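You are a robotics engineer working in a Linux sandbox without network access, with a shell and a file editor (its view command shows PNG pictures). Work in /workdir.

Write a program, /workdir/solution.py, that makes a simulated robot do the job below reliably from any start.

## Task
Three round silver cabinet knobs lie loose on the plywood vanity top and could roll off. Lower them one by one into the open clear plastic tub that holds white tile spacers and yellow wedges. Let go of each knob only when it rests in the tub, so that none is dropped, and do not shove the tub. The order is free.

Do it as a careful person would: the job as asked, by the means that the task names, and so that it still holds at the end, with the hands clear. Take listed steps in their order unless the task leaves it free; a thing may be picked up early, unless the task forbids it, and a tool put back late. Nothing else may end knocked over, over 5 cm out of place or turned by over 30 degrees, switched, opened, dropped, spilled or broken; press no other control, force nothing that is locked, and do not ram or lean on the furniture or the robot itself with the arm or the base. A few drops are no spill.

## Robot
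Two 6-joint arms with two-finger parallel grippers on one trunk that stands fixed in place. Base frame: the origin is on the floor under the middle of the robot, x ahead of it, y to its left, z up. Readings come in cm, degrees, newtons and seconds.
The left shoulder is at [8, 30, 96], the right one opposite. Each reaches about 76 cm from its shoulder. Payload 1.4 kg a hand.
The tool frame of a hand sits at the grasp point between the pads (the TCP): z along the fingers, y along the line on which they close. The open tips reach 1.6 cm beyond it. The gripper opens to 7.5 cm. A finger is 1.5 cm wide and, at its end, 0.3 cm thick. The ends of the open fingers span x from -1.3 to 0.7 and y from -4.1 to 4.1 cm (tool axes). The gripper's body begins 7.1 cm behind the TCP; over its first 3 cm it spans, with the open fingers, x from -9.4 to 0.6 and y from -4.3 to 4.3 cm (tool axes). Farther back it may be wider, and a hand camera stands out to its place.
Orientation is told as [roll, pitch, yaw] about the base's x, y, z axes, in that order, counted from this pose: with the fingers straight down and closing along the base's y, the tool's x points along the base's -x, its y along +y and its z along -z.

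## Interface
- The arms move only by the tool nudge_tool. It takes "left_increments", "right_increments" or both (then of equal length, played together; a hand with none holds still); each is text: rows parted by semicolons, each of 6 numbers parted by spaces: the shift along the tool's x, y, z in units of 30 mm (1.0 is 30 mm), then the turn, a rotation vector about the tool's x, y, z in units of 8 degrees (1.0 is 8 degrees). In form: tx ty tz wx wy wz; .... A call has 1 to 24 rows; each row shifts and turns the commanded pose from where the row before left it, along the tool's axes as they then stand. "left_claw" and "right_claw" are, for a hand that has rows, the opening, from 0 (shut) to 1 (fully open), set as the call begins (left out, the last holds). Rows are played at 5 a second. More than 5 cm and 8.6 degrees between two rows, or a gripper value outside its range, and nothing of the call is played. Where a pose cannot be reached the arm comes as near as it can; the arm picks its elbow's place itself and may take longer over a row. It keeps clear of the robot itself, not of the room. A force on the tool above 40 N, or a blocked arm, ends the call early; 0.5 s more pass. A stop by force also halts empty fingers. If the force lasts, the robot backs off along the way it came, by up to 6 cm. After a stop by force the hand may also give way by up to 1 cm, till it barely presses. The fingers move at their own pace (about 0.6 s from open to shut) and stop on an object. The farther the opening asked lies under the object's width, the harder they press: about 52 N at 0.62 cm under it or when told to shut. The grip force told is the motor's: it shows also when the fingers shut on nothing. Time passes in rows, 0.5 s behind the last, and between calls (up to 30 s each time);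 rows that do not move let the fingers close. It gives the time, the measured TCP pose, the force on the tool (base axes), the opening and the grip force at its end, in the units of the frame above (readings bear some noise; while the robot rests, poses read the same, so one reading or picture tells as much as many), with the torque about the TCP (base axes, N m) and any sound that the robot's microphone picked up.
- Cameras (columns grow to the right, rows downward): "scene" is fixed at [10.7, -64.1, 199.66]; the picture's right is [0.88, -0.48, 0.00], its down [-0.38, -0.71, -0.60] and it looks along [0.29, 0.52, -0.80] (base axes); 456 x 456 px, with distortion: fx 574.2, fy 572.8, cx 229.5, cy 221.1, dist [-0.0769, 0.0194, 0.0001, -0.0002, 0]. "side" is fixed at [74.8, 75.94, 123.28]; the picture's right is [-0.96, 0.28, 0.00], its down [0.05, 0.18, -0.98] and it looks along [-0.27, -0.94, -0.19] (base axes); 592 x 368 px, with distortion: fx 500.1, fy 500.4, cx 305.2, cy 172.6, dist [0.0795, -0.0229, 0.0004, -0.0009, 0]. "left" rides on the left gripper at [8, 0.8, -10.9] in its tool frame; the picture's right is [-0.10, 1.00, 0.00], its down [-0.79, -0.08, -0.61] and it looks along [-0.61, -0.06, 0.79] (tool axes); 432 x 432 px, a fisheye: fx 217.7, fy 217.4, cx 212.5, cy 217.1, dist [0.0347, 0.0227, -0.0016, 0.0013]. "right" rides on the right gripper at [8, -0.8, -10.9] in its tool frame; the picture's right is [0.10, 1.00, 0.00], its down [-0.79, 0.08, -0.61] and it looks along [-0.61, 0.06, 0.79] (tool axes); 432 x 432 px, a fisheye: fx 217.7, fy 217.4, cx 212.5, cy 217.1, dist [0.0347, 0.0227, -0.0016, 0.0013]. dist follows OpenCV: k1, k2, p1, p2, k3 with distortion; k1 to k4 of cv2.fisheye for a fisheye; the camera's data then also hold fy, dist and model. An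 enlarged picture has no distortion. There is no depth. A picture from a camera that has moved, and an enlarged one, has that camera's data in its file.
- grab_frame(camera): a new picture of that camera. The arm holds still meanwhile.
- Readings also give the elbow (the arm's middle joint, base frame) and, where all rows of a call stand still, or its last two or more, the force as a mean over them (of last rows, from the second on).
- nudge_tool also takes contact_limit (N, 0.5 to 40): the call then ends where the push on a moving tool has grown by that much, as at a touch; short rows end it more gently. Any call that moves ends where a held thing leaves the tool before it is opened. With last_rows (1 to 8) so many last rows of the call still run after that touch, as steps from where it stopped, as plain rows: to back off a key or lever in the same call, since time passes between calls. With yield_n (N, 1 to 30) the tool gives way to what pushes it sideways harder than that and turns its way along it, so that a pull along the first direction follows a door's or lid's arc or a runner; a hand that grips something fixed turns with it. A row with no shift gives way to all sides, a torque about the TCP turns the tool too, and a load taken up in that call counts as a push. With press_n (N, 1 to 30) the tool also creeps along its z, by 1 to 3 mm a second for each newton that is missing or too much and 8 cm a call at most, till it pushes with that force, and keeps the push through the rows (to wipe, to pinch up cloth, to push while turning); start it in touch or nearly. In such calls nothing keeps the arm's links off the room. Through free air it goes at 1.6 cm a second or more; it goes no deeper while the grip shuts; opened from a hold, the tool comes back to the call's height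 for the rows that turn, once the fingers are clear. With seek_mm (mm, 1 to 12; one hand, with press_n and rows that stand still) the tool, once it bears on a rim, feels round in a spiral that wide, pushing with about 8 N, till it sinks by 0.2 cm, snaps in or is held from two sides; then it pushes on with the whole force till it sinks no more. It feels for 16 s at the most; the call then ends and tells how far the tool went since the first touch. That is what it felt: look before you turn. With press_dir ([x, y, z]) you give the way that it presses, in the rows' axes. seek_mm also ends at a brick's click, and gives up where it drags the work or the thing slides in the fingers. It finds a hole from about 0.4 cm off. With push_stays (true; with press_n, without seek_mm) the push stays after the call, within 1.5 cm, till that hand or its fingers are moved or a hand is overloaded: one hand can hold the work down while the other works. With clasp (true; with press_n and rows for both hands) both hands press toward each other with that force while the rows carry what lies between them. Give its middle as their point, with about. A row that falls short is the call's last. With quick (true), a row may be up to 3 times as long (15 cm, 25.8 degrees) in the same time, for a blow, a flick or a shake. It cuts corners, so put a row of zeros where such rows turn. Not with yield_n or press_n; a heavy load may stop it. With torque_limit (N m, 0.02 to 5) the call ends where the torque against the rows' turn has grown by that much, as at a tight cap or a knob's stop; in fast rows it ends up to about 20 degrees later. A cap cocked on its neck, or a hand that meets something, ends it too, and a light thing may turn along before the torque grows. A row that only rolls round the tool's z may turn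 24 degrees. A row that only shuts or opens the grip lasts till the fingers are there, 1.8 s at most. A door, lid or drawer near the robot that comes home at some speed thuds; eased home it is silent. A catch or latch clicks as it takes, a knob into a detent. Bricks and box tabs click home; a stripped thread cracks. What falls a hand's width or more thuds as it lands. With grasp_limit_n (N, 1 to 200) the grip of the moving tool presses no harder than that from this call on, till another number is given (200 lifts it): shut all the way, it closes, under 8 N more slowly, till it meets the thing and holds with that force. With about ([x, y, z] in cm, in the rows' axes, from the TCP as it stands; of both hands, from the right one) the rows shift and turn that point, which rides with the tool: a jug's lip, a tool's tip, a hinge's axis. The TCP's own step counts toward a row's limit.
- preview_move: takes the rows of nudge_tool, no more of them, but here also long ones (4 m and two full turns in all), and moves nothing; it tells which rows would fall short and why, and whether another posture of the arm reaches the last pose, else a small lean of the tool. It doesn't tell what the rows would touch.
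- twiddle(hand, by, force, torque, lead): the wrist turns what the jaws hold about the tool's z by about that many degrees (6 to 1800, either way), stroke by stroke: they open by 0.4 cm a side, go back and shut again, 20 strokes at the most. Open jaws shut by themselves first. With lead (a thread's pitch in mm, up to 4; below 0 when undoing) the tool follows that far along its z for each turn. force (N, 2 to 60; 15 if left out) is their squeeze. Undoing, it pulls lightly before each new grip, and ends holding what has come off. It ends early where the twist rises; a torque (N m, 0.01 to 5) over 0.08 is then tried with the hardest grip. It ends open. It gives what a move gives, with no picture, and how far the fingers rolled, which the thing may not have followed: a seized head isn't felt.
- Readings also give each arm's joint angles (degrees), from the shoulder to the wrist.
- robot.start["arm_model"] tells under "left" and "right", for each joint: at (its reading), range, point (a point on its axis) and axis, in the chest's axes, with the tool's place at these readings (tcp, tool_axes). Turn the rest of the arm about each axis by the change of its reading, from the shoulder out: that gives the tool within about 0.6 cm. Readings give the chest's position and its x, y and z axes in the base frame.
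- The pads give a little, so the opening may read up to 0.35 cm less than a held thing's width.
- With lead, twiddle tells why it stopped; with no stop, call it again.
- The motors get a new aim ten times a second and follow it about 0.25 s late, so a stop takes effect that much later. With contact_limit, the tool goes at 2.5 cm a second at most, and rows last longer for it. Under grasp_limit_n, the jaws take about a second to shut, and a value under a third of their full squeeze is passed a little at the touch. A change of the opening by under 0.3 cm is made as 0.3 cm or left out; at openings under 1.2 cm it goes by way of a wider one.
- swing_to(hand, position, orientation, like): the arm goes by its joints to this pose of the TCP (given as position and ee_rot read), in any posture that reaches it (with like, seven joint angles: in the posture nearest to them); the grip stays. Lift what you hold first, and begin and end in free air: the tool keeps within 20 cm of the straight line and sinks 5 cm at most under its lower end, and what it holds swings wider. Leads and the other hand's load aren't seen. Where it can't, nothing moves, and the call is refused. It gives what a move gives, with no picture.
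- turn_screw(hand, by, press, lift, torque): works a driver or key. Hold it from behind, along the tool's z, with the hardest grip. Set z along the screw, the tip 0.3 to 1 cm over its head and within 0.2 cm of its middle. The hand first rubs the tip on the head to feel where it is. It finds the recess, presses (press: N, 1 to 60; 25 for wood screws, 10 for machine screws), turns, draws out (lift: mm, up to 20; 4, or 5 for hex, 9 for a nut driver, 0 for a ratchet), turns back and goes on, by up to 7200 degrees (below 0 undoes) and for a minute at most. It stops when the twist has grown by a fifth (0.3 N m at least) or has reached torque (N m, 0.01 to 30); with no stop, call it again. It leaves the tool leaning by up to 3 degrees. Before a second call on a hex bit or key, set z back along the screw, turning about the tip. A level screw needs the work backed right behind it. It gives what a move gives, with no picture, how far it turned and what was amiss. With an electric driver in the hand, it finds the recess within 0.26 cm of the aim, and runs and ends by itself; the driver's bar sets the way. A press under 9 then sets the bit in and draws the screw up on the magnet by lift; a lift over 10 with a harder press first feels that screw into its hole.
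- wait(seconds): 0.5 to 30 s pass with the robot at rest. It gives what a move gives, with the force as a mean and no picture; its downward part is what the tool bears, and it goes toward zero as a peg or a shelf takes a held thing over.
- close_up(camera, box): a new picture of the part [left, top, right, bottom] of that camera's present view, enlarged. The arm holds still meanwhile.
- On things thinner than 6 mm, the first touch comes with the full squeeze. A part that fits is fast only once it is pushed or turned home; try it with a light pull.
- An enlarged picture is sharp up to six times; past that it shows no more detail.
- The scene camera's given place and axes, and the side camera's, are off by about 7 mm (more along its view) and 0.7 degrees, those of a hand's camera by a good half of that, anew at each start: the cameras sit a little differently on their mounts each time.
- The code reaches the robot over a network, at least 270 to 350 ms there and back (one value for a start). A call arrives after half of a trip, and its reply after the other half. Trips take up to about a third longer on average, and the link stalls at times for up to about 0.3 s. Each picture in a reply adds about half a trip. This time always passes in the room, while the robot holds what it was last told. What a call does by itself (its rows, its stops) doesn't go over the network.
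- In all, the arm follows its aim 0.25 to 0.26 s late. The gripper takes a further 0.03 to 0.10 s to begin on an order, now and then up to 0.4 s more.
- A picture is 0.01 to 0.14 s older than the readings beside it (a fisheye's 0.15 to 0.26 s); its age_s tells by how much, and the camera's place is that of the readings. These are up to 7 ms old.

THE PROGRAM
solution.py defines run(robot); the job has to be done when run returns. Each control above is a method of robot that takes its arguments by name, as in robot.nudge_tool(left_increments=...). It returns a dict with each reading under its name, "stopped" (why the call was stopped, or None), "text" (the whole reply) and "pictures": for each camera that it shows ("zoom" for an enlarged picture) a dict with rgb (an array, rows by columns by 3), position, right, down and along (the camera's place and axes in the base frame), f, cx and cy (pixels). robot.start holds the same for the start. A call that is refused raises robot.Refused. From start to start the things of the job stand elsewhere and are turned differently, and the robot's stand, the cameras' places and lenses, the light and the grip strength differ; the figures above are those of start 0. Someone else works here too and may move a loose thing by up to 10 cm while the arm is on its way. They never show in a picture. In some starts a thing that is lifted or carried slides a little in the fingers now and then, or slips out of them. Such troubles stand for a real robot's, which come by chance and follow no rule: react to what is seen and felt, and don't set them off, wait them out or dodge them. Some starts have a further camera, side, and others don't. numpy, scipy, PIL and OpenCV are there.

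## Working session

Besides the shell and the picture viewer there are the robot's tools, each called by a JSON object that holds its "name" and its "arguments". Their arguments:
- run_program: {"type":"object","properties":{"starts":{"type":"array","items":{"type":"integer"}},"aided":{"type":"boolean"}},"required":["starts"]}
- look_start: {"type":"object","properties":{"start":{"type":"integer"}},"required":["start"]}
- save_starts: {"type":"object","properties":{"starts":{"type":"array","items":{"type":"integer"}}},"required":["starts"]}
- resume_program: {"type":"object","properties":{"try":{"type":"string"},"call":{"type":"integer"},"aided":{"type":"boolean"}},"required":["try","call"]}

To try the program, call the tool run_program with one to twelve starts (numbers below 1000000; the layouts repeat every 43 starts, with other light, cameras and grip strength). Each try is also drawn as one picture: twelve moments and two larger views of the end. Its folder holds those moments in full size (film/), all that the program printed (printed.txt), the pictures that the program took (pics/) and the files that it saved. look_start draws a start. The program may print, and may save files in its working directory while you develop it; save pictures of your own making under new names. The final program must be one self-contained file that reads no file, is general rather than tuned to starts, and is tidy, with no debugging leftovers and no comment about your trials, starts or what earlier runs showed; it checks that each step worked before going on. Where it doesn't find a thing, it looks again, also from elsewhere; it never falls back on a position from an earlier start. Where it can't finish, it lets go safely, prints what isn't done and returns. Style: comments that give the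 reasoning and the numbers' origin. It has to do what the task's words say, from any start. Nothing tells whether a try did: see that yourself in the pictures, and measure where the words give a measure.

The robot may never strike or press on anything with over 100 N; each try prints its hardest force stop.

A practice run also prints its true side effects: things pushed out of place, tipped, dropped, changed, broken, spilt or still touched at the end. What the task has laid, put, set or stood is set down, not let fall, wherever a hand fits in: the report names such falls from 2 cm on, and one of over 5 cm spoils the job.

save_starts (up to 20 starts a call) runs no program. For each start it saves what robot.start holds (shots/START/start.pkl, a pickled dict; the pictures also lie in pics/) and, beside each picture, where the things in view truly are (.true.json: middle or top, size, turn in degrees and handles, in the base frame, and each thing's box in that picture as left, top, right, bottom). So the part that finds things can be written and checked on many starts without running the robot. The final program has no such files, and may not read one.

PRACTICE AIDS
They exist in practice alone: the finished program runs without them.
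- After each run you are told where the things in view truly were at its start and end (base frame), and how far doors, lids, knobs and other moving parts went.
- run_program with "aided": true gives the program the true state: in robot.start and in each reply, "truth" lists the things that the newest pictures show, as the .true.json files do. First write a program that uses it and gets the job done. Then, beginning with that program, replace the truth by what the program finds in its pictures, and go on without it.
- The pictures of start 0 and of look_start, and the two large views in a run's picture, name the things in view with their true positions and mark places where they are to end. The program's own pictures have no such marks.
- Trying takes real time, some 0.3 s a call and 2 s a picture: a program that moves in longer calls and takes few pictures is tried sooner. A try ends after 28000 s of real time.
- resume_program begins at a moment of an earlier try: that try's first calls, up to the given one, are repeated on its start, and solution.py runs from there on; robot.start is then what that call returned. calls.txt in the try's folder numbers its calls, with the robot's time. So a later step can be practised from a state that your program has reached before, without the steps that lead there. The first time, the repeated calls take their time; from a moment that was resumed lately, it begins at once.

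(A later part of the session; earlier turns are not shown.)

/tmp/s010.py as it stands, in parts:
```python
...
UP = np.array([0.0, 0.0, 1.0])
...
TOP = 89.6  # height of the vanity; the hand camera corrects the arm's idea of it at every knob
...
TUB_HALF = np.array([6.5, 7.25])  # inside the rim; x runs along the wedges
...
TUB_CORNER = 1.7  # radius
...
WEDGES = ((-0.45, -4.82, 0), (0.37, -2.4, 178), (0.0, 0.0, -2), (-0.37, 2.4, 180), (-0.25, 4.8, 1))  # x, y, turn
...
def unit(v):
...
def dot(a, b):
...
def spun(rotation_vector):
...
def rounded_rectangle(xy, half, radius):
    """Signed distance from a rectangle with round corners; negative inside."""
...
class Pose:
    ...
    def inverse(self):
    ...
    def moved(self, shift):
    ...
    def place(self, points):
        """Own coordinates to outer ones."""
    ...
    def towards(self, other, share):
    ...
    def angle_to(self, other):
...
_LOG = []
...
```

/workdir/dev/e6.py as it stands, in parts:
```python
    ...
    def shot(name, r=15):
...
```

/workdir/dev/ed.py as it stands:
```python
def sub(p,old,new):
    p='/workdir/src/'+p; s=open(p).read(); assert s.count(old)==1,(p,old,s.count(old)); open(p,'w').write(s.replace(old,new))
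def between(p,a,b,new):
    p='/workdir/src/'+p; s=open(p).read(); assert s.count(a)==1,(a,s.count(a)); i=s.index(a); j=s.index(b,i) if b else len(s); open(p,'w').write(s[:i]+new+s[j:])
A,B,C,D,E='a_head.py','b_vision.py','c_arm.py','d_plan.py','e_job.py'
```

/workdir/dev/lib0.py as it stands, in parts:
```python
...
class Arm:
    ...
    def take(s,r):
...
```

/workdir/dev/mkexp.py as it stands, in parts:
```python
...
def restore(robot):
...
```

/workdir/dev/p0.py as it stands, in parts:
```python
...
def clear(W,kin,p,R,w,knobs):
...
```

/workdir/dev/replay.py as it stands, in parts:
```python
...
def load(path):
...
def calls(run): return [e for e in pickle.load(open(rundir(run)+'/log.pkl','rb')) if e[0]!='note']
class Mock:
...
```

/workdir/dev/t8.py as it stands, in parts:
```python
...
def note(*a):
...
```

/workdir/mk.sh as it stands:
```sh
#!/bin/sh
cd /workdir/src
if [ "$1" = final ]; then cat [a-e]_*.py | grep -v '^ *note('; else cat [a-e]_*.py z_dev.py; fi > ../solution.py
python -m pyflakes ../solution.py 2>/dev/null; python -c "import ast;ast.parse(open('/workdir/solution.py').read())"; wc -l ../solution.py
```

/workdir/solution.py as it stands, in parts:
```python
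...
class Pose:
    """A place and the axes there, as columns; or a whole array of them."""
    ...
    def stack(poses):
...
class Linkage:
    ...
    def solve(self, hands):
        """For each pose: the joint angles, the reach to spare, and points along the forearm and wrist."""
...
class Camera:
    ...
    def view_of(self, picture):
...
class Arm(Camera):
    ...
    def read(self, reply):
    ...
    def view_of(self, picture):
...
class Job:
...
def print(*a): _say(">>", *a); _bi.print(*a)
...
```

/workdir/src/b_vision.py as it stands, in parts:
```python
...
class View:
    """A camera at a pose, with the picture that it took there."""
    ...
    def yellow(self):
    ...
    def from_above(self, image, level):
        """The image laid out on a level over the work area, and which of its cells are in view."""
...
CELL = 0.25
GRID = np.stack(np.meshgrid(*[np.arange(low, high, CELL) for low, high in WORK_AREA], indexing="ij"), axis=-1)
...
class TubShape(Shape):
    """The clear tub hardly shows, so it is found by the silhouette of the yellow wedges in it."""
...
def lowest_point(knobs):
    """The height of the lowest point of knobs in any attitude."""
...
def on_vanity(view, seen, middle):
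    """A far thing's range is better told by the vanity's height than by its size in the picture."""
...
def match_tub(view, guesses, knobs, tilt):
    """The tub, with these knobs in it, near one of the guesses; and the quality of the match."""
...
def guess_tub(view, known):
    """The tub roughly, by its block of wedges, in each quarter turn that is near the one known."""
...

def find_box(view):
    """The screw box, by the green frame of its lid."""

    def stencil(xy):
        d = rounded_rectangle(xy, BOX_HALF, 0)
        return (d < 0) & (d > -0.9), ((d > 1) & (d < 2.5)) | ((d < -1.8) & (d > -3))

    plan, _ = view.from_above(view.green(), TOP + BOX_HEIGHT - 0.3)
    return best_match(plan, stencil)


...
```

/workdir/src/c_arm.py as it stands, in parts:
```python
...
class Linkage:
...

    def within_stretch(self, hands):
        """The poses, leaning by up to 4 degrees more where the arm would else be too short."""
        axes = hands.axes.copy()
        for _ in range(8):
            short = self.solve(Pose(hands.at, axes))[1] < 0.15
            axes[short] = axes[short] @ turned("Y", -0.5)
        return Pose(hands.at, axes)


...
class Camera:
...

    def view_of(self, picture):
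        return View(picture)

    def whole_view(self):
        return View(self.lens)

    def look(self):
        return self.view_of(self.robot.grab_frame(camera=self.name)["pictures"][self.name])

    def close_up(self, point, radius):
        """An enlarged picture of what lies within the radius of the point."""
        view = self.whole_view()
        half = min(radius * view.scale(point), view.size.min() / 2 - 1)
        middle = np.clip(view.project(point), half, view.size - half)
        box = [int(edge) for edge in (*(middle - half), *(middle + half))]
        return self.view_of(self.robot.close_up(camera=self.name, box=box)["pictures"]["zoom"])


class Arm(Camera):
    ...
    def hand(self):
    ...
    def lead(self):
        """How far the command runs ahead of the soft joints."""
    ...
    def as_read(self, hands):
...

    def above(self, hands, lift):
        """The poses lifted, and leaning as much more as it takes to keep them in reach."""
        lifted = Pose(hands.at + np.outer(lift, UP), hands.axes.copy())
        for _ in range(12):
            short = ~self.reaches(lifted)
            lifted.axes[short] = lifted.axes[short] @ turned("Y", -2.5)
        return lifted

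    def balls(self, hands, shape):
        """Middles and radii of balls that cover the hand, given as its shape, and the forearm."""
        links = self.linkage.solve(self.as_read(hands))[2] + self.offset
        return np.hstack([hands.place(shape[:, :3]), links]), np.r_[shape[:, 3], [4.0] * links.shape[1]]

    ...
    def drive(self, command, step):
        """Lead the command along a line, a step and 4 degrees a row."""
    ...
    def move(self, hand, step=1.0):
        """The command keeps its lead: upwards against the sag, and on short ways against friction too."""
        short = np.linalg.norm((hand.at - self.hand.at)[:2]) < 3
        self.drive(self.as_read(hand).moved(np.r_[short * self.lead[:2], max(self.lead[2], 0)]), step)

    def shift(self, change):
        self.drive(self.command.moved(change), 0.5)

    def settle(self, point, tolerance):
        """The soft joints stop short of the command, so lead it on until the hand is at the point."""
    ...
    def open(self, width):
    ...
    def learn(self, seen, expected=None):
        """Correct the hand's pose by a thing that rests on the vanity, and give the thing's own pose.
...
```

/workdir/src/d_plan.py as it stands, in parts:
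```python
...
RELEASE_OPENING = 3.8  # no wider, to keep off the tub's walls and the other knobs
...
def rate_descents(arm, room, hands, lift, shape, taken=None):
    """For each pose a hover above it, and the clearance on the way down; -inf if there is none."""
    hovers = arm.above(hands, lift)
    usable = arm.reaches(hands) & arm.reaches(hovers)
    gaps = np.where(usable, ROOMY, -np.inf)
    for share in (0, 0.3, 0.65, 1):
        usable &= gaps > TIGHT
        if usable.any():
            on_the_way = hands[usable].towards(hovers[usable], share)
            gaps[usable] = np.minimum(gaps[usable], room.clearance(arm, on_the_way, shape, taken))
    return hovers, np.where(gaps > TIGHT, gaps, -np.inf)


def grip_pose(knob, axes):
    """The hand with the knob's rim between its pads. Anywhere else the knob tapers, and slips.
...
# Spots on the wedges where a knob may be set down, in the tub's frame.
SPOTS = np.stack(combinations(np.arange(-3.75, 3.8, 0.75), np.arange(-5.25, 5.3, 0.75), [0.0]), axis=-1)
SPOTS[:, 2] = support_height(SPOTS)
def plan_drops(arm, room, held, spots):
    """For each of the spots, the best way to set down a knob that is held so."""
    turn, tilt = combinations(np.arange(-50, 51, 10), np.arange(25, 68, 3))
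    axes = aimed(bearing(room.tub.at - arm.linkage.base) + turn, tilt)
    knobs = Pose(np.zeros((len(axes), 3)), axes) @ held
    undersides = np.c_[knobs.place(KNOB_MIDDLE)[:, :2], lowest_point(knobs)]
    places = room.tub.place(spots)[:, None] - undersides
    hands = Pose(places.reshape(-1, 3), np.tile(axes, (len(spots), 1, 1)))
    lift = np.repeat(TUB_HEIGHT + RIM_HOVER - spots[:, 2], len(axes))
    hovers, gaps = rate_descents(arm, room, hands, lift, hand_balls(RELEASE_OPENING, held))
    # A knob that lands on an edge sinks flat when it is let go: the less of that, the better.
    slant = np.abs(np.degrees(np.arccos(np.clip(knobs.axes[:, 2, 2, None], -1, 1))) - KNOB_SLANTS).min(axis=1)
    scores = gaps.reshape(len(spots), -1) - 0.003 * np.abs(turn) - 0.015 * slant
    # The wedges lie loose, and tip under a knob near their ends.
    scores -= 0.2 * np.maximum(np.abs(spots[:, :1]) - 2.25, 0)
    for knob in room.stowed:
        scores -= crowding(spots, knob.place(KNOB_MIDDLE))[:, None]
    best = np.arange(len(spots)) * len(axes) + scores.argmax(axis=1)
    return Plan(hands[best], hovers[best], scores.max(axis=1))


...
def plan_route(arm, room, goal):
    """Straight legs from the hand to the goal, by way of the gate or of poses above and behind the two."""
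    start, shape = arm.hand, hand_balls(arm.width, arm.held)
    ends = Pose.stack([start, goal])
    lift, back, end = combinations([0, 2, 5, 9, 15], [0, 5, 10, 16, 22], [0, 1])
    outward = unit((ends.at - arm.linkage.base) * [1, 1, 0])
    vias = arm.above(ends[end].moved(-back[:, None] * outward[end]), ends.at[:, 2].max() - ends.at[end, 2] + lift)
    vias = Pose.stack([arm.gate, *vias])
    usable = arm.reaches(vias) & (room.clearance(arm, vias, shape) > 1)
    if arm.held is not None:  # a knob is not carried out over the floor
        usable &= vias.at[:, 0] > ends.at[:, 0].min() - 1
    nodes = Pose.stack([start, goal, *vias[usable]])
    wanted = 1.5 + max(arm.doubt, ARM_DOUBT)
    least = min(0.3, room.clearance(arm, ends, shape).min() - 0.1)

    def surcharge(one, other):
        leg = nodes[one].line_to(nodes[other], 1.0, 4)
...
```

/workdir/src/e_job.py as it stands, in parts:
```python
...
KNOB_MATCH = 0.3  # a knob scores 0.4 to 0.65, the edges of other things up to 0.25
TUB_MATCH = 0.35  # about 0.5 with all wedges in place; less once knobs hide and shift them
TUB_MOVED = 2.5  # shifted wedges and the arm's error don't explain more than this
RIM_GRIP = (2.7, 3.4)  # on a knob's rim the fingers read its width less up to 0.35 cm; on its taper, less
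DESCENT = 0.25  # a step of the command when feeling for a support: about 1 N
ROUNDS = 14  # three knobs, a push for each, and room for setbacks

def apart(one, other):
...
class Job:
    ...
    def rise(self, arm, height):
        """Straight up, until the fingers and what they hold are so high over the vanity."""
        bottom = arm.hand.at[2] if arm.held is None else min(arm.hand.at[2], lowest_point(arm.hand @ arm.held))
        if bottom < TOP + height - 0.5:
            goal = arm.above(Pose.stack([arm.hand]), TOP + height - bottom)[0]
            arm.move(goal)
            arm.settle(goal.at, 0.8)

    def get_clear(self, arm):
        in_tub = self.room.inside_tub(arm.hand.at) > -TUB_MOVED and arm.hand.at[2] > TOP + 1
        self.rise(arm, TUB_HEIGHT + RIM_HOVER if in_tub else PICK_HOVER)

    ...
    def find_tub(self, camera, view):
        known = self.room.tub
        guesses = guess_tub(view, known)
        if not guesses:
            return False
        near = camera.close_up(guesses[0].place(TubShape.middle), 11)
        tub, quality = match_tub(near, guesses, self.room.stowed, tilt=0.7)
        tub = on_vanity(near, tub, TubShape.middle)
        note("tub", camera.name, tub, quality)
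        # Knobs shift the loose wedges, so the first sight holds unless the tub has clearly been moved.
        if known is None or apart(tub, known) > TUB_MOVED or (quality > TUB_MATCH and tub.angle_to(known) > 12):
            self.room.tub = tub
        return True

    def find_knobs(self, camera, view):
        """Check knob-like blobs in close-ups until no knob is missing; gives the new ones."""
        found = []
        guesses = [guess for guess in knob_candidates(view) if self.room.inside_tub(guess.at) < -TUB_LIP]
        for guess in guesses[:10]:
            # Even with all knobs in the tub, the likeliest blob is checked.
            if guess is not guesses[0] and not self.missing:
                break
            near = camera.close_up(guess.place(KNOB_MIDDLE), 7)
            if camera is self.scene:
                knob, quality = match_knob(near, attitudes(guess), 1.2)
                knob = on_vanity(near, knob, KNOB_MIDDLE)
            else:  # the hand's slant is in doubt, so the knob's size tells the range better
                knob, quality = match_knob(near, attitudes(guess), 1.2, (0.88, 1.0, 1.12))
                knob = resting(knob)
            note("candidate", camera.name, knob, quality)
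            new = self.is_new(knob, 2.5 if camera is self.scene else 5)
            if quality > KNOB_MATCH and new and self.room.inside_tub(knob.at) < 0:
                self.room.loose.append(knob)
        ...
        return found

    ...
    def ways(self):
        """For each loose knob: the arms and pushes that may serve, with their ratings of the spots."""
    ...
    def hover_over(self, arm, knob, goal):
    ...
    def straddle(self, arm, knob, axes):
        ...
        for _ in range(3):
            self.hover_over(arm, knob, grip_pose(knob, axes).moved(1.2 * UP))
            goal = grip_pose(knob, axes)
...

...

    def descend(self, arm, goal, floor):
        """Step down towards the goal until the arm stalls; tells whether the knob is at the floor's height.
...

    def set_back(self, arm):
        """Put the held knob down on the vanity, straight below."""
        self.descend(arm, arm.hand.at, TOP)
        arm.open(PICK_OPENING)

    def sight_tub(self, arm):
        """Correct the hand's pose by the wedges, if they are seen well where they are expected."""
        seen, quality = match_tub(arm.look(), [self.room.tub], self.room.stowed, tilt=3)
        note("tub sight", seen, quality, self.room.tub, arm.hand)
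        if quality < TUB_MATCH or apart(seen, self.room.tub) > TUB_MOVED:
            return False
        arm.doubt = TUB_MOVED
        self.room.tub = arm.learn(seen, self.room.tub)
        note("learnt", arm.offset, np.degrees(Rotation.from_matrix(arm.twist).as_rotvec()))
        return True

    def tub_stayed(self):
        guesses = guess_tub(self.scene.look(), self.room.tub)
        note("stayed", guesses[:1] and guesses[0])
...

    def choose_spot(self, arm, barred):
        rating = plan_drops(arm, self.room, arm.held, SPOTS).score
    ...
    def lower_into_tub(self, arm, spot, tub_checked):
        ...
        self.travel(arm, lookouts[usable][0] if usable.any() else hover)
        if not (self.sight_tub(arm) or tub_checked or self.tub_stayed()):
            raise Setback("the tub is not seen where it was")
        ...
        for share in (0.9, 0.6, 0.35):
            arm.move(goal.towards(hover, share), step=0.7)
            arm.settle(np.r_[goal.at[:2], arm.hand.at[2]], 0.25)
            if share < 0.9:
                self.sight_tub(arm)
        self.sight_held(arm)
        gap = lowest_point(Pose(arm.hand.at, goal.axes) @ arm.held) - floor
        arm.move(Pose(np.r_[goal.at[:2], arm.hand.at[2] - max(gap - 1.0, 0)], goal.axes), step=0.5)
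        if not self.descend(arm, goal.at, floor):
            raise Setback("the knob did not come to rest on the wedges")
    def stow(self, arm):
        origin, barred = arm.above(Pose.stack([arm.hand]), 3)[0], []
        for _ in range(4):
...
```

```bash
cd /workdir/dev; cat > t18.py <<'E'
from replay import *
m=load('/workdir/runs/015_start2/solution.py')
allv=[]
for run in sys.argv[1:]:
    L=calls(run); job=m.Job(Mock(L,0)); A={a.name:a for a in job.arms}
    for i,(n,kw,r) in enumerate(L):
        if n=='nudge_tool':
            a='left' if 'left_increments' in kw else 'right'; A[a].read(r); t=r['clock']
        elif kw.get('camera') in A:
            a=A[kw['camera']]; p=a.reading; a.view_of(list(r['pictures'].values())[0]); d=a.reading.at-p.at
            allv.append(np.linalg.norm(d))
            if allv[-1]>0.2: print(run,i,d,'spare %.1f'%a.linkage.solve(m.Pose.stack([p]))[1][0],n)
print(len(allv),np.percentile(allv,[50,80,90,95,100]))
E
python t18.py 010_start1 010_start4 015_start2 015_start6 015_start13 015_start19
```

```text
010_start1 157 [-0.19 -0.14 -0.76] spare 0.2 close_up
010_start4 272 [-0.12 -0.13 -0.18] spare 1.8 close_up
010_start4 293 [-0.13 -0.11 -0.21] spare 0.9 close_up
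015_start2 49 [-0.06  0.06 -0.34] spare 1.2 grab_frame
015_start2 94 [-0.09  0.06 -0.48] spare 1.2 grab_frame
015_start2 99 [-0.03  0.06 -0.27] spare 1.0 grab_frame
015_start2 111 [0.15 0.09 0.2 ] spare 0.7 close_up
015_start2 157 [-0.21  0.17 -0.61] spare 0.4 grab_frame
015_start13 54 [-0.19  0.09 -0.81] spare 0.1 grab_frame
015_start13 59 [-0.01  0.04 -0.34] spare 0.3 grab_frame
015_start13 60 [-0.08  0.01 -0.28] spare 0.3 close_up
015_start13 119 [0.14 0.07 0.44] spare 0.7 grab_frame
015_start13 153 [0.2  0.13 0.31] spare 0.9 close_up
015_start13 174 [ 0.16 -0.    0.19] spare 1.0 grab_frame
015_start19 45 [ 0.04  0.   -0.23] spare 0.3 grab_frame
015_start19 47 [-0.    0.03 -0.2 ] spare 1.3 grab_frame
349 [0.05 0.09 0.12 0.17 0.84]
```

```bash
cd /workdir/dev; python - <<'E'
from ed import *
sub(C,'''    def within_stretch(self, hands):''','''    def raised(self, hands, lift):
        """The poses lifted by the shoulder alone. Near full stretch a truly upright path would swing
        three joints by degrees for each centimetre, and their unequal lags make the hand jump."""
        ahead = unit((hands.place(self.wrist) - self.base) * [1, 1, 0])
        pivot = (self.base + self.shoulder[0] * ahead) * [1, 1, 0] + self.shoulder[1] * UP
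        out, up = dot(hands.at - pivot, ahead), hands.at[..., 2] - self.shoulder[1]
        angle = np.arcsin(np.clip((up + lift) / np.hypot(out, up), -1, 1)) - np.arctan2(up, out)
        return Pose(pivot, spun(np.cross(ahead, UP) * angle[..., None])) @ hands.moved(-pivot)

    def within_stretch(self, hands):''')
between(C,'    def above(self, hands, lift):','    def balls(','')
sub(C,'''        self.drive(self.as_read(hand).moved(np.r_[short * self.lead[:2], max(self.lead[2], 0)]), step)

    def shift(self, change):
        self.drive(self.command.moved(change), 0.5)
''','''        command = self.as_read(hand).moved(short * self.lead * [1, 1, 0])
        self.drive(self.linkage.raised(command, max(self.lead[2], 0)), step)

    def shift(self, change):
        self.drive(self.linkage.raised(self.command.moved(change * [1, 1, 0]), change[2]), 0.5)
''')
sub(C,'''    def view_of(self, picture):
        return View(picture)

    def whole_view(self):
        return View(self.lens)

    def look(self):
        return self.view_of(self.robot.grab_frame(camera=self.name)["pictures"][self.name])
''','''    def take(self, shot):
        return View(shot())

    def whole_view(self):
        return View(self.lens)

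    def look(self):
        return self.take(lambda: self.robot.grab_frame(camera=self.name)["pictures"][self.name])
''')
sub(C,'''        return self.view_of(self.robot.close_up(camera=self.name, box=box)["pictures"]["zoom"])''','''        return self.take(lambda: self.robot.close_up(camera=self.name, box=box)["pictures"]["zoom"])''')
sub(C,'''    def view_of(self, picture):
        self.reading = View(picture).pose @ self.told_mount.inverse()
        return View(picture, self.hand @ self.mount)
''','''    def take(self, shot):
        """A picture is up to 0.26 s older than its camera's place, so it counts only once the arm rests."""
        for _ in range(4):
            picture, before = shot(), self.reading
            self.reading = View(picture).pose @ self.told_mount.inverse()
            if np.linalg.norm(self.reading.at - before.at) < 0.15:
                break
        return View(picture, self.hand @ self.mount)
''')
sub(D,'hovers = arm.above(hands, lift)','hovers = arm.linkage.raised(hands, lift)')
sub(D,'''    vias = arm.above(ends[end].moved(-back[:, None] * outward[end]), ends.at[:, 2].max() - ends.at[end, 2] + lift)
    vias = Pose.stack([arm.gate, *vias])
''','''    lift = lift + ends.at[:, 2].max() - ends.at[end, 2]
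    behind = ends[end].moved(np.outer(lift, UP) - back[:, None] * outward[end])
    vias = Pose.stack([arm.gate, *behind, *arm.linkage.raised(ends[end], lift)[back == 0]])
''')
sub(E,'goal = arm.above(Pose.stack([arm.hand]), TOP + height - bottom)[0]','goal = arm.linkage.raised(arm.hand, TOP + height - bottom)')
sub(E,'origin, barred = arm.above(Pose.stack([arm.hand]), 3)[0], []','origin, barred = arm.linkage.raised(arm.hand, 3), []')
sub(E,'self.hover_over(arm, knob, grip_pose(knob, axes).moved(1.2 * UP))','self.hover_over(arm, knob, arm.linkage.raised(grip_pose(knob, axes), 1.2))')
between(E,'    def descend(self','    def set_back(','''    def descend(self, arm, floor):
        """Lower the held knob until the arm stalls; tells whether that is at the floor's height.

        The force readings are too coarse to feel a touch, but the soft joints show it."""
        lowest, mark = arm.hand.at[2], arm.command.at[2] - SLACK
        while arm.command.at[2] > mark - STALL:
            gap = lowest_point(arm.hand @ arm.held) - floor
            note("lower", arm.hand.at, arm.lead, gap)
            if gap < -2:  # deeper than the spacers give
                return False
            arm.shift(-np.clip(gap / 3, 0.31, 1.0) * UP)
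            if arm.hand.at[2] < lowest - 0.2:  # the hand wavers by less than that when it bears on something
                lowest, mark = arm.hand.at[2], min(mark, arm.command.at[2])
        note("stalled", arm.hand.at, arm.lead, lowest_point(arm.hand @ arm.held) - floor)
        return lowest_point(arm.hand @ arm.held) - floor < 0.8

''')
sub(E,'self.descend(arm, arm.hand.at, TOP)','self.descend(arm, TOP)')
sub(E,'DESCENT = 0.25  # a step of the command when feeling for a support: about 1 N\n','SLACK = 1.8  # friction alone can hold the hand still while the command moves so far\nSTALL = 1.2  # once that is taken up, a hand that stays behind by so much bears on something, with 2 to 7 N\n')
sub(E,'''            arm.move(goal.towards(hover, share), step=0.7)
            arm.settle(np.r_[goal.at[:2], arm.hand.at[2]], 0.25)
''','''            via = goal.towards(hover, share)
            arm.move(via, step=0.7)
            arm.settle(np.r_[via.at[:2], arm.hand.at[2]], 0.25)
''')
sub(E,'''        gap = lowest_point(Pose(arm.hand.at, goal.axes) @ arm.held) - floor
        arm.move(Pose(np.r_[goal.at[:2], arm.hand.at[2] - max(gap - 1.0, 0)], goal.axes), step=0.5)
        if not self.descend(arm, goal.at, floor):''','''        if not self.descend(arm, floor):''')
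E
grep -n "above(" ../src/*.py; cat > x2.py <<'E'

def wedges(job):
    job.scene.close_up(job.room.tub.at+2*UP,10); r=_LOG[-1][2]
    note('   W',[(t['centre'],t.get('yaw'),t.get('tilt')) for t in r['truth'] if 'wedge' in t['name']])
def run(robot):
    job=restore(robot); arm=job.arms[0]
    note(job.descend(arm,TOP+3.18)); wedges(job)
    arm.open(RELEASE_OPENING); note('open',arm.hand.at,arm.lead); wedges(job)
    job.get_clear(arm); note('clear',arm.hand); wedges(job)
E
python mkexp.py 015_start2 52 x2.py
```

```text
../src/b_vision.py:66:    def from_above(self, image, level):
../src/b_vision.py:400:    plan, _ = view.from_above(view.yellow(), TOP + TubShape.middle[2])
../src/b_vision.py:415:    plan, _ = view.from_above(view.green(), TOP + BOX_HEIGHT - 0.3)
../src/b_vision.py:426:    plan, seen = view.from_above(np.dstack(view.tints()), TOP + KNOB_MIDDLE[2])
Setback: the tub is not seen where it was.
8820 dict_keys(['tub', 'box', 'loose', 'stowed'])
```

{"name": "resume_program", "arguments": {"try": "015_start2", "call": 52, "aided": true}}

```text
start 2: the program ran to its end; ended at 97 s after 16 calls; force stops 0; side effects: none; picture: runs/017_start2/film.png
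truly, at the start (base frame, cm): cabinet knob middle [58.4, 26.0, 90.8], turned 142.0 degrees; clear plastic tub middle [61.2, 5.4, 93.5], turned 14.0 degrees; cabinet knob middle [47.2, -10.0, 90.8], turned 82.0 degrees; cabinet knob middle [49.2, 7.1, 90.8], turned 167.0 degrees; construction screw middle [45.9, -19.5, 90.4], turned -88.0 degrees; construction screw middle [45.9, -19.5, 91.2], turned 92.0 degrees; construction screw middle [45.9, -19.5, 92.0], turned -88.0 degrees; construction screw middle [45.9, -19.5, 92.8], turned 91.0 degrees; construction screw middle [47.0, -20.1, 90.4], turned 92.0 degrees; construction screw middle [45.9, -19.5, 93.6], turned -88.0 degrees; construction screw middle [47.0, -20.1, 91.2], turned -88.0 degrees; construction screw middle [47.0, -20.1, 92.0], turned 92.0 degrees; construction screw middle [47.0, -20.1, 92.8], turned -88.0 degrees; construction screw middle [47.0, -20.1, 93.6], turned 91.0 degrees; construction screw middle [48.0, -19.4, 90.4], turned -89.0 degrees; construction screw middle [48.0, -19.4, 91.2], turned 92.0 degrees
truly, at the end (base frame, cm): cabinet knob middle [58.4, 26.0, 90.8], turned 142.0 degrees; clear plastic tub middle [61.2, 5.4, 93.5], turned 13.0 degrees; cabinet knob middle [47.2, -10.0, 90.8], turned 82.0 degrees; cabinet knob middle [63.6, 7.1, 93.7], turned 179.0 degrees; levelling wedge middle [61.6, 5.1, 92.2], turned 11.0 degrees; levelling wedge middle [60.2, 7.7, 92.2], turned -165.0 degrees; tile spacer middle [62.3, 7.2, 91.2], turned 15.0 degrees; levelling wedge middle [62.2, 3.2, 92.2], turned -168.0 degrees; levelling wedge middle [59.8, 10.0, 92.2], turned 14.0 degrees; tile spacer middle [63.1, 4.2, 91.2], turned 10.0 degrees; tile spacer middle [65.2, 7.9,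 91.2], turned 22.0 degrees; tile spacer middle [62.3, 7.2, 90.7], turned 54.0 degrees; tile spacer middle [59.5, 6.6, 91.2], turned 15.0 degrees; tile spacer middle [65.9, 4.8, 91.2], turned 14.0 degrees; tile spacer middle [61.5, 10.4, 91.2], turned 21.0 degrees; tile spacer middle [60.1, 3.5, 91.2], turned 7.0 degrees
```

```bash
cd /workdir; grep -v TEXT $(ls -d runs/* | tail -1)/notes.txt | cut -c1-200
```

```text
    lower [62.05  7.32 96.13] [ 0.06 -0.05 -0.34] 2.96
    lower [61.96  7.24 95.34] [ 0.15  0.02 -0.53] 2.18
    lower [62.02  7.32 94.33] [ 0.07 -0.05 -0.26] 1.19
    lower [62.06  7.28 94.05] [ 0.02 -0.   -0.38] 0.91
    lower [62.04  7.32 93.71] [ 0.03 -0.03 -0.34] 0.57
    lower [61.94  7.32 93.55] [ 0.11 -0.03 -0.49] 0.41
    lower [61.94  7.35 93.07] [ 0.1  -0.05 -0.33] -0.06
    lower [62.05  7.22 92.98] [-0.02  0.09 -0.55] -0.14
    lower [62.13  7.28 92.99] [-0.12  0.04 -0.87] -0.13
    lower [62.2   7.27 93.  ] [-0.2   0.05 -1.19] -0.12
    stalled [62.24  7.26 92.98] [-0.26  0.08 -1.47] -0.15
    True
#11 scene [('cab', [58.4, 26.0, 90.8], 0), ('cle', [61.2, 5.4, 93.5], 13.0), ('cab', [47.2, -10.0, 90.8], 0), ('cab', [63.5, 6.6, 93.9], 7)]
       W [([61.4, 5.3, 92.2], 12.0, 0), ([60.3, 7.6, 92.2], -166.0, 0), ([62.2, 3.2, 92.2], -168.0, 0), ([59.8, 10.0, 92.2], 14.0, 0)]
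    open [62.25  7.25 92.97] [-0.27  0.09 -1.46]
#13 scene [('cab', [58.4, 26.0, 90.8], 0), ('cle', [61.2, 5.4, 93.5], 13.0), ('cab', [47.2, -10.0, 90.8], 0), ('cab', [63.5, 7.1, 93.7], 37)]
       W [([61.5, 5.1, 92.2], 11.0, 0), ([60.3, 7.6, 92.2], -166.0, 0), ([62.2, 3.2, 92.2], -167.0, 0), ([59.8, 10.0, 92.2], 14.0, 0)]
    clear <[ 62.04   7.39 100.03] h14 t55.8>
#16 scene [('cab', [58.4, 26.0, 90.8], 0), ('cle', [61.2, 5.4, 93.5], 13.0), ('cab', [47.2, -10.0, 90.8], 0), ('cab', [63.6, 7.1, 93.7], 35)]
       W [([61.6, 5.1, 92.2], 11.0, 0), ([60.2, 7.7, 92.2], -165.0, 0), ([62.2, 3.2, 92.2], -168.0, 0), ([59.8, 10.0, 92.2], 14.0, 0)]
```

```bash
cd /workdir/dev; python - <<'E'
from ed import *
sub(B,'''def find_box(view):''','''def tub_stayed(view, tub):
    """Whether wedges show within the tub's rim and none outside it, however they are shifted or hidden."""
    plan, _ = view.from_above(view.yellow(), TOP + TubShape.middle[2])
    beyond = rounded_rectangle((GRID - tub.at[:2]) @ tub.axes[:2, :2], TUB_HALF, TUB_CORNER)
    area = (plan > 0.6) * CELL**2
    note("stayed", area[beyond < 0].sum(), area[(beyond > 0) & (beyond < 10)].sum())
    # They cover 85 square cm, and a move by 2.5 cm puts 5 of them beyond the rim.
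    return area[beyond < 0].sum() > 10 and area[(beyond > 0) & (beyond < 10)].sum() < 3


def find_box(view):''')
E
cat > t19.py <<'E'
import glob,pickle,sys
for _f in ('a_head','b_vision'): exec(compile(open(f'/workdir/src/{_f}.py').read(),_f,'exec'))
from replay import calls
R=[]
def note(*a): R.append('%3.0f/%-4.1f'%a[1:])
for s in range(20):
    d=pickle.load(open(f'/workdir/shots/{s}/start.pkl','rb')); v=View(d['pictures']['scene']); R.clear()
    g=guess_tub(v,None); t,q=match_tub(v,g,[],0.7); t=on_vanity(v,t,TubShape.middle)
    tub_stayed(v,t)
    for sh in ((2.5,0),(-2.5,0),(0,2.5),(0,-2.5),(4,0),(0,4),(-7,-7)): tub_stayed(v,t.moved(t.axes@np.r_[sh,0]))
    print(s,*R)
for run in '010_start1 010_start4 015_start2 015_start6 015_start13 015_start19'.split():
    R.clear(); t=None
    for n,kw,r in calls(run):
        if n=='grab_frame' and kw['camera']=='scene':
            v=View(r['pictures']['scene'])
            if t is None: g=guess_tub(v,None); t,q=match_tub(v,g,[],0.7); t=on_vanity(v,t,TubShape.middle)
            tub_stayed(v,t)
    print(run,*R)
E
python t19.py
```

```text
0  80/0.0   79/1.1   80/0.0   75/4.8   75/4.5   66/13.8  65/14.9  17/62.6
1  86/0.0   86/0.0   83/3.1   80/6.3   78/7.8   73/13.2  68/18.1  18/68.2
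2  62/0.0   62/0.0   60/2.1   57/5.0   62/0.0   58/4.0   46/15.7  13/48.9
3  77/0.0   74/2.6   75/1.8   70/6.2   77/0.0   62/15.1  58/18.7  19/57.5
4  95/0.0   91/3.5   92/2.6   86/8.4   86/8.6   74/20.3  74/20.5  21/73.8
5  82/0.0   77/4.5   79/2.5   73/8.8   82/0.0   64/18.2  60/21.4  21/60.9
6  58/0.6   55/4.0   58/1.2   54/4.4   51/8.1   44/14.9  51/7.8   13/45.9
7  64/0.1   61/3.2   62/2.4   56/9.0   62/2.5   50/14.4  44/21.0  19/45.9
8  51/0.1   50/1.2   51/0.1   46/5.4   47/4.6   42/9.3   41/10.8  15/36.6
9  75/0.0   74/0.6   71/3.9   67/8.1   72/3.6   68/7.6   56/19.0  15/60.2
10  20/0.0   20/0.0   18/2.2   20/0.1   16/4.2   20/0.0   18/1.9    0/20.1
11  73/0.0   73/0.0   72/1.8   73/0.0   67/6.4   63/10.4  68/5.6   12/61.2
12  51/0.0   48/3.3   51/0.0   46/5.4   51/0.0   37/13.6  40/11.5  16/35.1
13  89/0.0   85/3.8   86/2.5   82/6.5   85/4.2   70/19.3  71/18.4  20/68.9
14  63/0.0   63/0.0   61/2.2   57/6.2   63/0.0   60/3.0   46/16.5  12/50.8
15  83/0.0   83/0.0   81/2.1   77/5.5   77/5.7   72/11.1  66/16.4  17/66.3
16  85/0.0   81/4.4   82/2.9   85/0.0   76/8.9   67/18.3  78/7.4   15/70.1
17  71/0.0   69/1.8   69/2.0   64/7.1   71/0.0   58/13.2  51/19.8  20/50.9
18  77/0.0   73/4.4   77/0.0   70/7.2   70/7.4   58/19.6  62/15.4  19/58.8
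19  84/0.0   82/2.2   82/1.5   81/3.3   80/3.6   68/16.5  69/15.1  18/65.6
010_start1  87/0.0   86/0.0   73/0.0   73/0.0   67/0.0 
010_start4  94/0.0   95/0.0   94/0.0   81/0.0   67/0.0   67/0.0   67/0.0 
015_start2  62/0.0   40/0.0   45/0.0   49/0.0   32/0.0   47/0.1   20/0.1   30/0.0 
015_start6  59/0.2   59/0.3   50/0.3   43/0.2   31/0.4 
015_start13  89/0.0   90/0.0   79/0.0   68/0.0   54/0.0 
015_start19  84/0.0   76/0.0   63/0.0   51/0.0 
```

```bash
cd /workdir/dev; python - <<'E'
from ed import *
sub(B,'(plan > 0.6) * CELL**2','(plan > 0.5) * CELL**2')
sub(B,'''    # They cover 85 square cm, and a move by 2.5 cm puts 5 of them beyond the rim.
    return area[beyond < 0].sum() > 10 and area[(beyond > 0) & (beyond < 10)].sum() < 3''','''    # They cover 85 square cm, and a move by 2.5 cm puts about 4 of them beyond the rim.
    return area[beyond < 0].sum() > 8 and area[(beyond > 0) & (beyond < 10)].sum() < 1.5''')
between(E,'        # Knobs shift the loose wedges, so the first sight','    def find_knobs','''        # Knobs shift and hide the wedges, so the first sight holds unless the tub has clearly been moved.
        if known is None or not tub_stayed(view, known) or (quality > TUB_MATCH and tub.angle_to(known) > 12):
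            self.room.tub = tub
        return True

''')
between(E,'    def sight_tub(self, arm):','    def choose_spot','''    def sight_tub(self, arm):
        """Correct the hand's pose by the wedges, if they are seen well enough where they are expected."""
        seen, quality = match_tub(arm.look(), [self.room.tub], self.room.stowed, tilt=3)
        note("tub sight", seen, quality, self.room.tub, arm.hand, arm.doubt)
        reach = arm.doubt + 0.9  # the last sight may have been that much off too
        if quality < TUB_MATCH or np.linalg.norm(seen.at - self.room.tub.at) > reach:
            return False
        arm.doubt = reach
        self.room.tub = arm.learn(seen, self.room.tub)
        note("learnt", arm.offset, np.degrees(Rotation.from_matrix(arm.twist).as_rotvec()))
        return True

''')
sub(E,'tub_checked or self.tub_stayed()','tub_checked or tub_stayed(self.scene.look(), self.room.tub)')
sub(E,'TUB_MATCH = 0.35  # about 0.5 with all wedges in place; less once knobs hide and shift them','TUB_MATCH = 0.27  # 0.4 to 0.7 with all wedges in place; under 0.25 the fit may be a centimetre off')
sub(E,"TUB_MOVED = 2.5  # shifted wedges and the arm's error don't explain more than this\n",'')
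sub(E,'> -TUB_MOVED and','> -2.5 and')
sub(E,'(quality > TUB_MATCH and tub.angle_to(known) > 12)','(quality > 0.4 and tub.angle_to(known) > 12)')
sub(D,'np.arange(-5.25, 5.3, 0.75)','np.arange(-4.8, 4.9, 0.8)')
sub(D,'''    scores -= 0.2 * np.maximum(np.abs(spots[:, :1]) - 2.25, 0)
''','''    along, across = np.abs(spots[:, :1]), spots[:, 1:2]
    scores -= 0.2 * np.maximum(along - 2.25, 0)
    # Neighbours slope opposite ways. A knob on the step between two of them tilts and pries them apart.
    scores -= 0.2 * along * (np.abs(across - np.array(WEDGES)[:, 1]).min(axis=1, keepdims=True) > 0.5)
''')
E
python t19.py | cut -c1-90 | awk 'NR%2==1 || NR>20'; (python t8.py 0 1 2 3 4 5 6 7 8 9 > /tmp/a.txt &  python t8.py 10 11 12 13 14 15 16 17 18 19 > /tmp/b.txt; wait); cat /tmp/a.txt /tmp/b.txt | grep -v "left over 0"
```

```text
0  83/0.0   81/1.4   83/0.0   77/5.4   78/5.0   68/14.8  67/15.9  18/64.8
2  65/0.0   65/0.0   62/2.6   59/5.9   65/0.0   60/4.8   48/16.8  14/51.0
4  99/0.0   94/4.6   95/3.2   89/9.2   89/9.4   77/21.9  77/21.5  22/76.7
6  73/1.0   69/5.4   71/3.3   67/6.0   64/10.0  55/18.8  62/11.5  17/57.2
8  58/0.3   56/1.9   58/0.2   52/5.9   53/5.4   47/11.2  45/12.8  16/41.6
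10  26/0.0   25/0.3   23/3.1   25/0.3   21/5.1   25/1.2   23/2.8    0/25.7
12  66/0.0   62/3.7   65/0.8   59/6.8   63/3.2   50/16.1  52/14.5  19/47.1
14  72/0.0   72/0.2   69/2.6   65/6.9   67/4.9   67/5.1   54/17.4  13/58.8
16  89/0.0   84/5.0   85/3.5   89/0.0   79/9.5   70/19.1  80/8.8   15/73.2
18  85/0.0   79/5.2   85/0.0   77/7.9   77/7.9   63/21.3  67/17.7  21/63.9
010_start1  91/0.0   91/0.0   83/0.0   77/0.0   71/0.0 
010_start4  98/0.0   98/0.0   98/0.0   87/0.0   74/0.0   74/0.0   74/0.0 
015_start2  65/0.0   43/0.0   49/0.0   53/0.0   33/0.0   52/0.2   25/0.2   35/0.0 
015_start6  73/1.1   73/1.2   65/0.7   56/0.9   42/1.4 
015_start13  93/0.0   93/0.0   84/0.0   74/0.0   62/0.0 
015_start19  87/0.0   79/0.0   67/0.0   55/0.0 
start 0 [66.5  4.9]
   left [51.97 -1.08] h-34 t43 2.46 1 | spot [-2.25  2.4 ] h7 t58 0.95 clear 1.28 wall 1.28 2 2
   left [54.03 18.92] h-13 t40 2.50 1 | spot [2.25 2.4 ] h-23 t55 0.65 clear 0.87 wall 0.87 2 2
   left [ 46.65 -11.05 ] h-45 t40 2.50 1 | spot [ 0.  -0.8] h-3 t49 0.31 clear 0.51 wall 0.51 2 2
start 1 [61.5  0.7]
   right [50.27 -3.7 ] h8 t42 1.98 2 | spot [-2.25  2.4 ] h19 t52 1.14 clear 1.31 wall 1.31 2 2
   left [56.03 27.4 ] h-3 t40 2.50 1 | spot [2.25 2.4 ] h-18 t52 0.95 clear 1.16 wall 1.16 3 2
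   left [47.23 20.52] h-13 t40 2.50 1 | spot [ 0.  -0.8] h2 t46 0.61 clear 0.79 wall 0.79 3 2
start 2 [61.2  5.4]
   left [ 47.2 -10.   89.6] h-82 t45 1.81 1 | spot [-0.75 -2.4 ] h-74 t55 1.03 clear 1.33 wall 1.33 2 2
   left [49.17  7.09] h10 t42 2.27 2 | spot [0.  1.6] h16 t43 0.93 clear 1.06 wall 1.06 2 2
   left [58.33 26.01] h-4 t40 2.50 1 | spot [ 3.  -2.4] h-4 t49 0.96 clear 1.30 wall 1.56 3 2
start 3 [59.2  7.9]
   left [55.73 34.19] h5 t40 2.50 1 | spot [ 1.5 -2.4] h-23 t40 1.83 clear 1.83 wall 1.83 3 2
   left [42.94  9.73] h-29 t40 2.50 1 | spot [-2.25 -2.4 ] h-43 t40 0.89 clear 0.95 wall 1.03 3 2
   left [42.74  0.54] h-39 t40 2.50 1 | spot [0.  1.6] h-33 t31 1.33 clear 1.50 wall 1.50 3 2
start 4 [54.1 -3.4]
   left [51.43 26.71] h-4 t40 2.50 1 | spot [ 2.25 -2.4 ] h-75 t46 1.70 clear 1.91 wall 1.91 3 2
   left [39.47 -8.94] h-64 t40 2.42 3 | spot [2.25 2.4 ] h-45 t43 1.68 clear 1.75 wall 1.79 2 2
   right [46.95 15.15] h48 t40 2.50 3 | spot [-1.5 -0. ] h39 t28 1.24 clear 1.45 wall 1.45 2 3
start 5 [61.   1.3]
   left [41.63 18.32] h-18 t40 2.50 1 | spot [-3.   2.4] h-28 t49 1.29 clear 1.57 wall 1.57 3 2
   left [47.53 -1.57] h-22 t40 2.42 1 | spot [-3.  -2.4] h-8 t49 1.21 clear 1.55 wall 1.55 2 2
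   left [45.43 24.51] h-8 t40 2.50 1 | spot [ 0. -0.] h-18 t43 1.09 clear 1.17 wall 1.17 3 2
start 6 [66.4 -0.1]
   push left [56.9 24.5] [-0.26 -0.97 -0.  ] 5 2.00
   right [53.53 -7.6 ] h3 t40 1.87 4 | spot [-2.25  2.4 ] h26 t61 0.60 clear 0.91 wall 0.91 2 2
   right [48.6 18.8 89.6] h49 t45 2.00 1 | spot [2.25 2.4 ] h6 t61 0.11 clear 0.41 wall 0.41 3 2
   right [52.96  9.97] h40 t40 2.50 2 | spot [ 0.  -0.8] h16 t52 -0.05 clear 0.16 wall 0.16 2 3
start 7 [65.4  9.4]
   left [53.53 18.92] h-13 t40 2.50 1 | spot [-3.   2.4] h-9 t52 1.22 clear 1.58 wall 1.58 2 2
   left [53.93  2.8 ] h0 t40 2.35 1 | spot [-3.  -2.4] h11 t52 0.85 clear 1.27 wall 1.27 2 2
   left [59.5 -4.7 89.6] h-25 t45 0.77 2 | spot [ 0. -0.] h1 t46 0.58 clear 0.65 wall 0.65 2 2
start 8 [59.7  6.2]
   right [41.85 10.25] h48 t40 2.50 3 | spot [2.25 0.8 ] h44 t52 1.35 clear 2.01 wall 2.01 2 3
   left [44.17 -4.24] h-64 t40 2.39 1 | spot [ 0.  -3.2] h-44 t43 1.28 clear 1.38 wall 1.59 2 2
   left [43.73 33.89] h6 t40 2.50 1 | spot [-2.25 -0.  ] h-54 t40 1.02 clear 1.11 wall 1.11 3 2
start 9 [63.  -2.4]
   left [ 49.81 -15.53 ] h-76 t48 1.15 1 | spot [3.  2.4] h0 t58 0.33 clear 0.73 wall 0.73 2 2
   left [59.83 15.52] h-15 t40 2.50 1 | spot [ 3.  -2.4] h-20 t58 0.66 clear 1.11 wall 1.11 3 2
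   right [41.05  3.05] h43 t40 2.50 1 | spot [ 0. -0.] h6 t46 0.33 clear 0.48 wall 0.48 3 2
start 10 [55.8  1.8]
   left [56.1  14.73] h-84 t42 2.12 1 | spot [-2.25  2.4 ] h0 t52 1.31 clear 1.54 wall 1.54 3 2
   left [50.39 13.23] h-81 t42 2.16 1 | spot [2.25 2.4 ] h-30 t46 1.26 clear 1.31 wall 1.31 2 2
   left [ 43.59 -13.97 ] h-79 t42 2.13 3 | spot [ 0.  -0.8] h-10 t31 1.58 clear 1.81 wall 2.04 3 2
start 11 [56.5  0.7]
   left [42.5 -9.8 89.6] h-77 t45 1.76 3 | spot [0.  3.2] h-0 t43 1.49 clear 1.61 wall 1.61 2 2
   right [38.86 11.74] h52 t40 2.50 3 | spot [-1.5 -0. ] h11 t40 1.13 clear 1.44 wall 1.47 3 2
   left [45.57  6.81] h-15 t42 2.33 2 | spot [ 2.25 -0.  ] h-50 t37 1.04 clear 1.19 wall 1.19 2 2
start 12 [60.3  1.4]
   right [43.94 -2.04] h36 t40 2.50 2 | spot [ 1.5 -2.4] h30 t49 1.49 clear 1.63 wall 1.63 2 2
   left [ 41.1 -14.1  89.6] h-36 t45 1.93 2 | spot [-2.25 -2.4 ] h-58 t52 1.51 clear 1.70 wall 1.74 2 2
   left [51.43 21.91] h-10 t40 2.50 1 | spot [-2.25  2.4 ] h-78 t55 1.00 clear 1.38 wall 1.38 3 2
start 13 [64.  -1.2]
   left [63.53 17.91] h-12 t40 2.50 1 | spot [ 3. -0.] h-48 t58 0.96 clear 1.44 wall 1.44 2 2
   left [ 54.56 -16.29 ] h-59 t52 -0.12 2 | spot [2.25 4.  ] h-38 t61 -0.21 clear 0.40 wall 0.40 2 2
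   right [46.04  0.16] h37 t40 2.50 1 | spot [-2.25  2.4 ] h46 t55 1.05 clear 1.34 wall 1.45 3 2
start 14 [ 62.8 -15.2]
   push left [60.3 14.8] [-0.71 -0.71 -0.  ] 3 2.20
   right [48.14  1.16] h36 t40 2.50 2 | spot [ 0. -0.] h-5 t37 1.66 clear 1.76 wall 1.76 2 3
   right [47.05  8.15] h43 t40 2.50 2 | spot [3.  2.4] h5 t43 0.58 clear 0.81 wall 1.50 2 3
   right [53.88  8.39] h39 t40 2.50 2 | spot [ 3.  -2.4] h-25 t46 1.15 clear 1.51 wall 1.51 3 3
start 15 [59.7 -0.3]
   left [58.08 12.37] h-71 t40 2.21 1 | spot [2.25 2.4 ] h-9 t49 1.02 clear 1.21 wall 1.21 2 2
   right [48.37 -7.3 ] h6 t42 1.90 3 | spot [-2.25  2.4 ] h19 t49 1.37 clear 1.50 wall 1.50 2 2
   right [41.85  7.95] h47 t40 2.50 3 | spot [ 0.  -0.8] h9 t40 0.93 clear 0.99 wall 0.99 3 2
start 16 [66.  -7.1]
   push left [51.5 21.1] [-0. -1. -0.] 3 2.20
   right [53.63 -5.69] h-10 t40 2.31 2 | spot [0.75 2.4 ] h51 t55 0.30 clear 0.62 wall 0.62 2 3
   right [51.45 12.05] h43 t40 2.50 1 | spot [ 3.75 -0.  ] h1 t55 0.10 clear 0.69 wall 0.82 2 2
   right [ 49.37 -13.84 ] h-62 t40 2.09 2 | spot [ 0.  -1.6] h-9 t49 0.16 clear 0.39 wall 0.39 3 2
start 17 [59.9 -7. ]
   left [55.43 14.72] h-17 t40 2.50 1 | spot [-3. -0.] h-34 t55 1.10 clear 1.47 wall 1.47 2 2
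   right [44.25  3.15] h48 t40 2.46 2 | spot [0.75 0.8 ] h33 t37 0.85 clear 1.07 wall 1.15 2 4
   right [42.84 -2.74] h36 t40 2.50 2 | spot [ 0.75 -3.2 ] h33 t40 0.93 clear 1.11 wall 1.11 2 3
start 18 [58.9  2.8]
   right [42.74 -5.64] h34 t40 2.50 2 | spot [ 1.5 -1.6] h42 t46 1.68 clear 2.10 wall 2.10 2 3
   left [48.73 29.8 ] h-0 t40 2.50 1 | spot [-2.25 -2.4 ] h-47 t46 1.60 clear 1.75 wall 2.06 3 2
   left [44.14  9.83] h-28 t40 2.50 1 | spot [-2.25  2.4 ] h-77 t49 1.22 clear 1.50 wall 1.52 3 2
start 19 [64.3  1.2]
   right [47.34  0.36] h36 t40 2.50 2 | spot [-2.25  2.4 ] h18 t58 0.77 clear 1.07 wall 1.07 2 2
   left [47.33 18.42] h-16 t40 2.50 1 | spot [2.25 2.4 ] h-16 t55 0.73 clear 0.98 wall 0.98 3 2
   left [62.92 11.67] h-63 t47 0.54 1 | spot [ 0.  -0.8] h-6 t49 0.18 clear 0.26 wall 0.26 2 2
```

```bash
cd /workdir/dev; python - <<'E'
from ed import *
sub(B,'(plan > 0.5) * CELL**2','(plan > 0.6) * CELL**2')
sub(B,'area[beyond < 0].sum() > 8 and','area[beyond < 0].sum() > 3 and')
sub(D,'''    scores = gaps.reshape(len(spots), -1) - 0.003''','''    # The hand's place in the tub is known to about 0.4 cm, so the first 0.7 cm of clearance count double.
    gaps = np.minimum(gaps, 2 * gaps - 0.7)
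    scores = gaps.reshape(len(spots), -1) - 0.003''')
E
(python t8.py 0 6 7 9 > /tmp/a.txt &  python t8.py 13 14 16 19 > /tmp/b.txt; wait); cat /tmp/a.txt /tmp/b.txt | grep -v "left over 0"; cd ..; ./mk.sh
```

```text
start 0 [66.5  4.9]
   left [54.03 18.92] h-13 t40 2.50 1 | spot [-2.25  2.4 ] h7 t58 0.92 clear 1.28 wall 1.28 3 2
   left [51.97 -1.08] h-34 t43 2.46 1 | spot [2.25 2.4 ] h-23 t55 0.66 clear 0.84 wall 0.84 2 2
   left [ 46.65 -11.05 ] h-45 t40 2.50 1 | spot [ 0.  -0.8] h-3 t49 0.12 clear 0.51 wall 0.51 2 2
start 6 [66.4 -0.1]
   push left [56.9 24.5] [-0.26 -0.97 -0.  ] 5 2.00
   right [53.53 -7.6 ] h3 t40 1.87 4 | spot [-3.   2.4] h26 t61 0.29 clear 0.75 wall 0.75 2 2
   right [52.96  9.97] h40 t40 2.50 2 | spot [2.25 3.2 ] h6 t64 -0.14 clear 0.73 wall 0.73 2 2
   right [48.6 18.8 89.6] h49 t45 2.00 1 | spot [ 0. -0.] h16 t55 -0.05 clear 0.42 wall 0.42 3 2
start 7 [65.4  9.4]
   left [53.53 18.92] h-13 t40 2.50 1 | spot [-3.   2.4] h-9 t52 1.22 clear 1.58 wall 1.58 2 2
   left [53.93  2.8 ] h0 t40 2.35 1 | spot [-3.  -2.4] h11 t52 0.85 clear 1.27 wall 1.27 2 2
   left [59.5 -4.7 89.6] h-25 t45 0.77 2 | spot [ 0. -0.] h1 t46 0.53 clear 0.65 wall 0.65 2 2
start 9 [63.  -2.4]
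   left [59.83 15.52] h-15 t40 2.50 1 | spot [ 3.75 -2.4 ] h-10 t64 0.12 clear 0.84 wall 0.84 3 2
   left [ 49.81 -15.53 ] h-76 t48 1.15 1 | spot [2.25 2.4 ] h0 t55 0.58 clear 0.78 wall 0.78 2 2
   right [41.05  3.05] h43 t40 2.50 1 | spot [ 0.  -1.6] h-4 t46 0.66 clear 0.84 wall 0.84 3 2
start 13 [64.  -1.2]
   left [ 54.56 -16.29 ] h-59 t52 -0.12 2 | spot [2.25 1.6 ] h-28 t55 0.26 clear 0.74 wall 0.74 3 2
   left [63.53 17.91] h-12 t40 2.50 1 | spot [ 3.  -2.4] h-58 t58 0.16 clear 0.69 wall 0.69 2 2
   right [46.04  0.16] h37 t40 2.50 1 | spot [-2.25  2.4 ] h46 t55 0.98 clear 1.27 wall 1.45 3 2
start 14 [ 62.8 -15.2]
   push left [60.3 14.8] [-0.71 -0.71 -0.  ] 3 2.20
   right [48.14  1.16] h36 t40 2.50 2 | spot [ 0. -0.] h-5 t37 1.66 clear 1.76 wall 1.76 2 3
   right [47.05  8.15] h43 t40 2.50 2 | spot [3.  2.4] h5 t43 0.58 clear 0.81 wall 1.50 2 3
   right [53.88  8.39] h39 t40 2.50 2 | spot [ 3.  -2.4] h-25 t46 1.15 clear 1.51 wall 1.51 3 3
start 16 [66.  -7.1]
   push left [51.5 21.1] [-0. -1. -0.] 3 2.20
   right [ 49.37 -13.84 ] h-62 t40 2.09 2 | spot [0.75 2.4 ] h51 t55 0.22 clear 0.62 wall 0.62 2 3
   right [53.63 -5.69] h-10 t40 2.31 2 | spot [ 3.75 -2.4 ] h-19 t61 0.10 clear 0.84 wall 0.84 2 2
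   right [51.45 12.05] h43 t40 2.50 1 | spot [ 0.  -1.6] h-9 t49 -0.15 clear 0.39 wall 0.39 3 2
start 19 [64.3  1.2]
   right [47.34  0.36] h36 t40 2.50 2 | spot [-3.   2.4] h18 t61 0.37 clear 0.87 wall 0.87 2 2
   left [47.33 18.42] h-16 t40 2.50 1 | spot [3.  2.4] h-16 t58 0.37 clear 0.82 wall 0.82 3 2
   left [62.92 11.67] h-63 t47 0.54 1 | spot [ 0. -0.] h-6 t49 0.71 clear 0.79 wall 0.79 2 2
1538 ../solution.py
```

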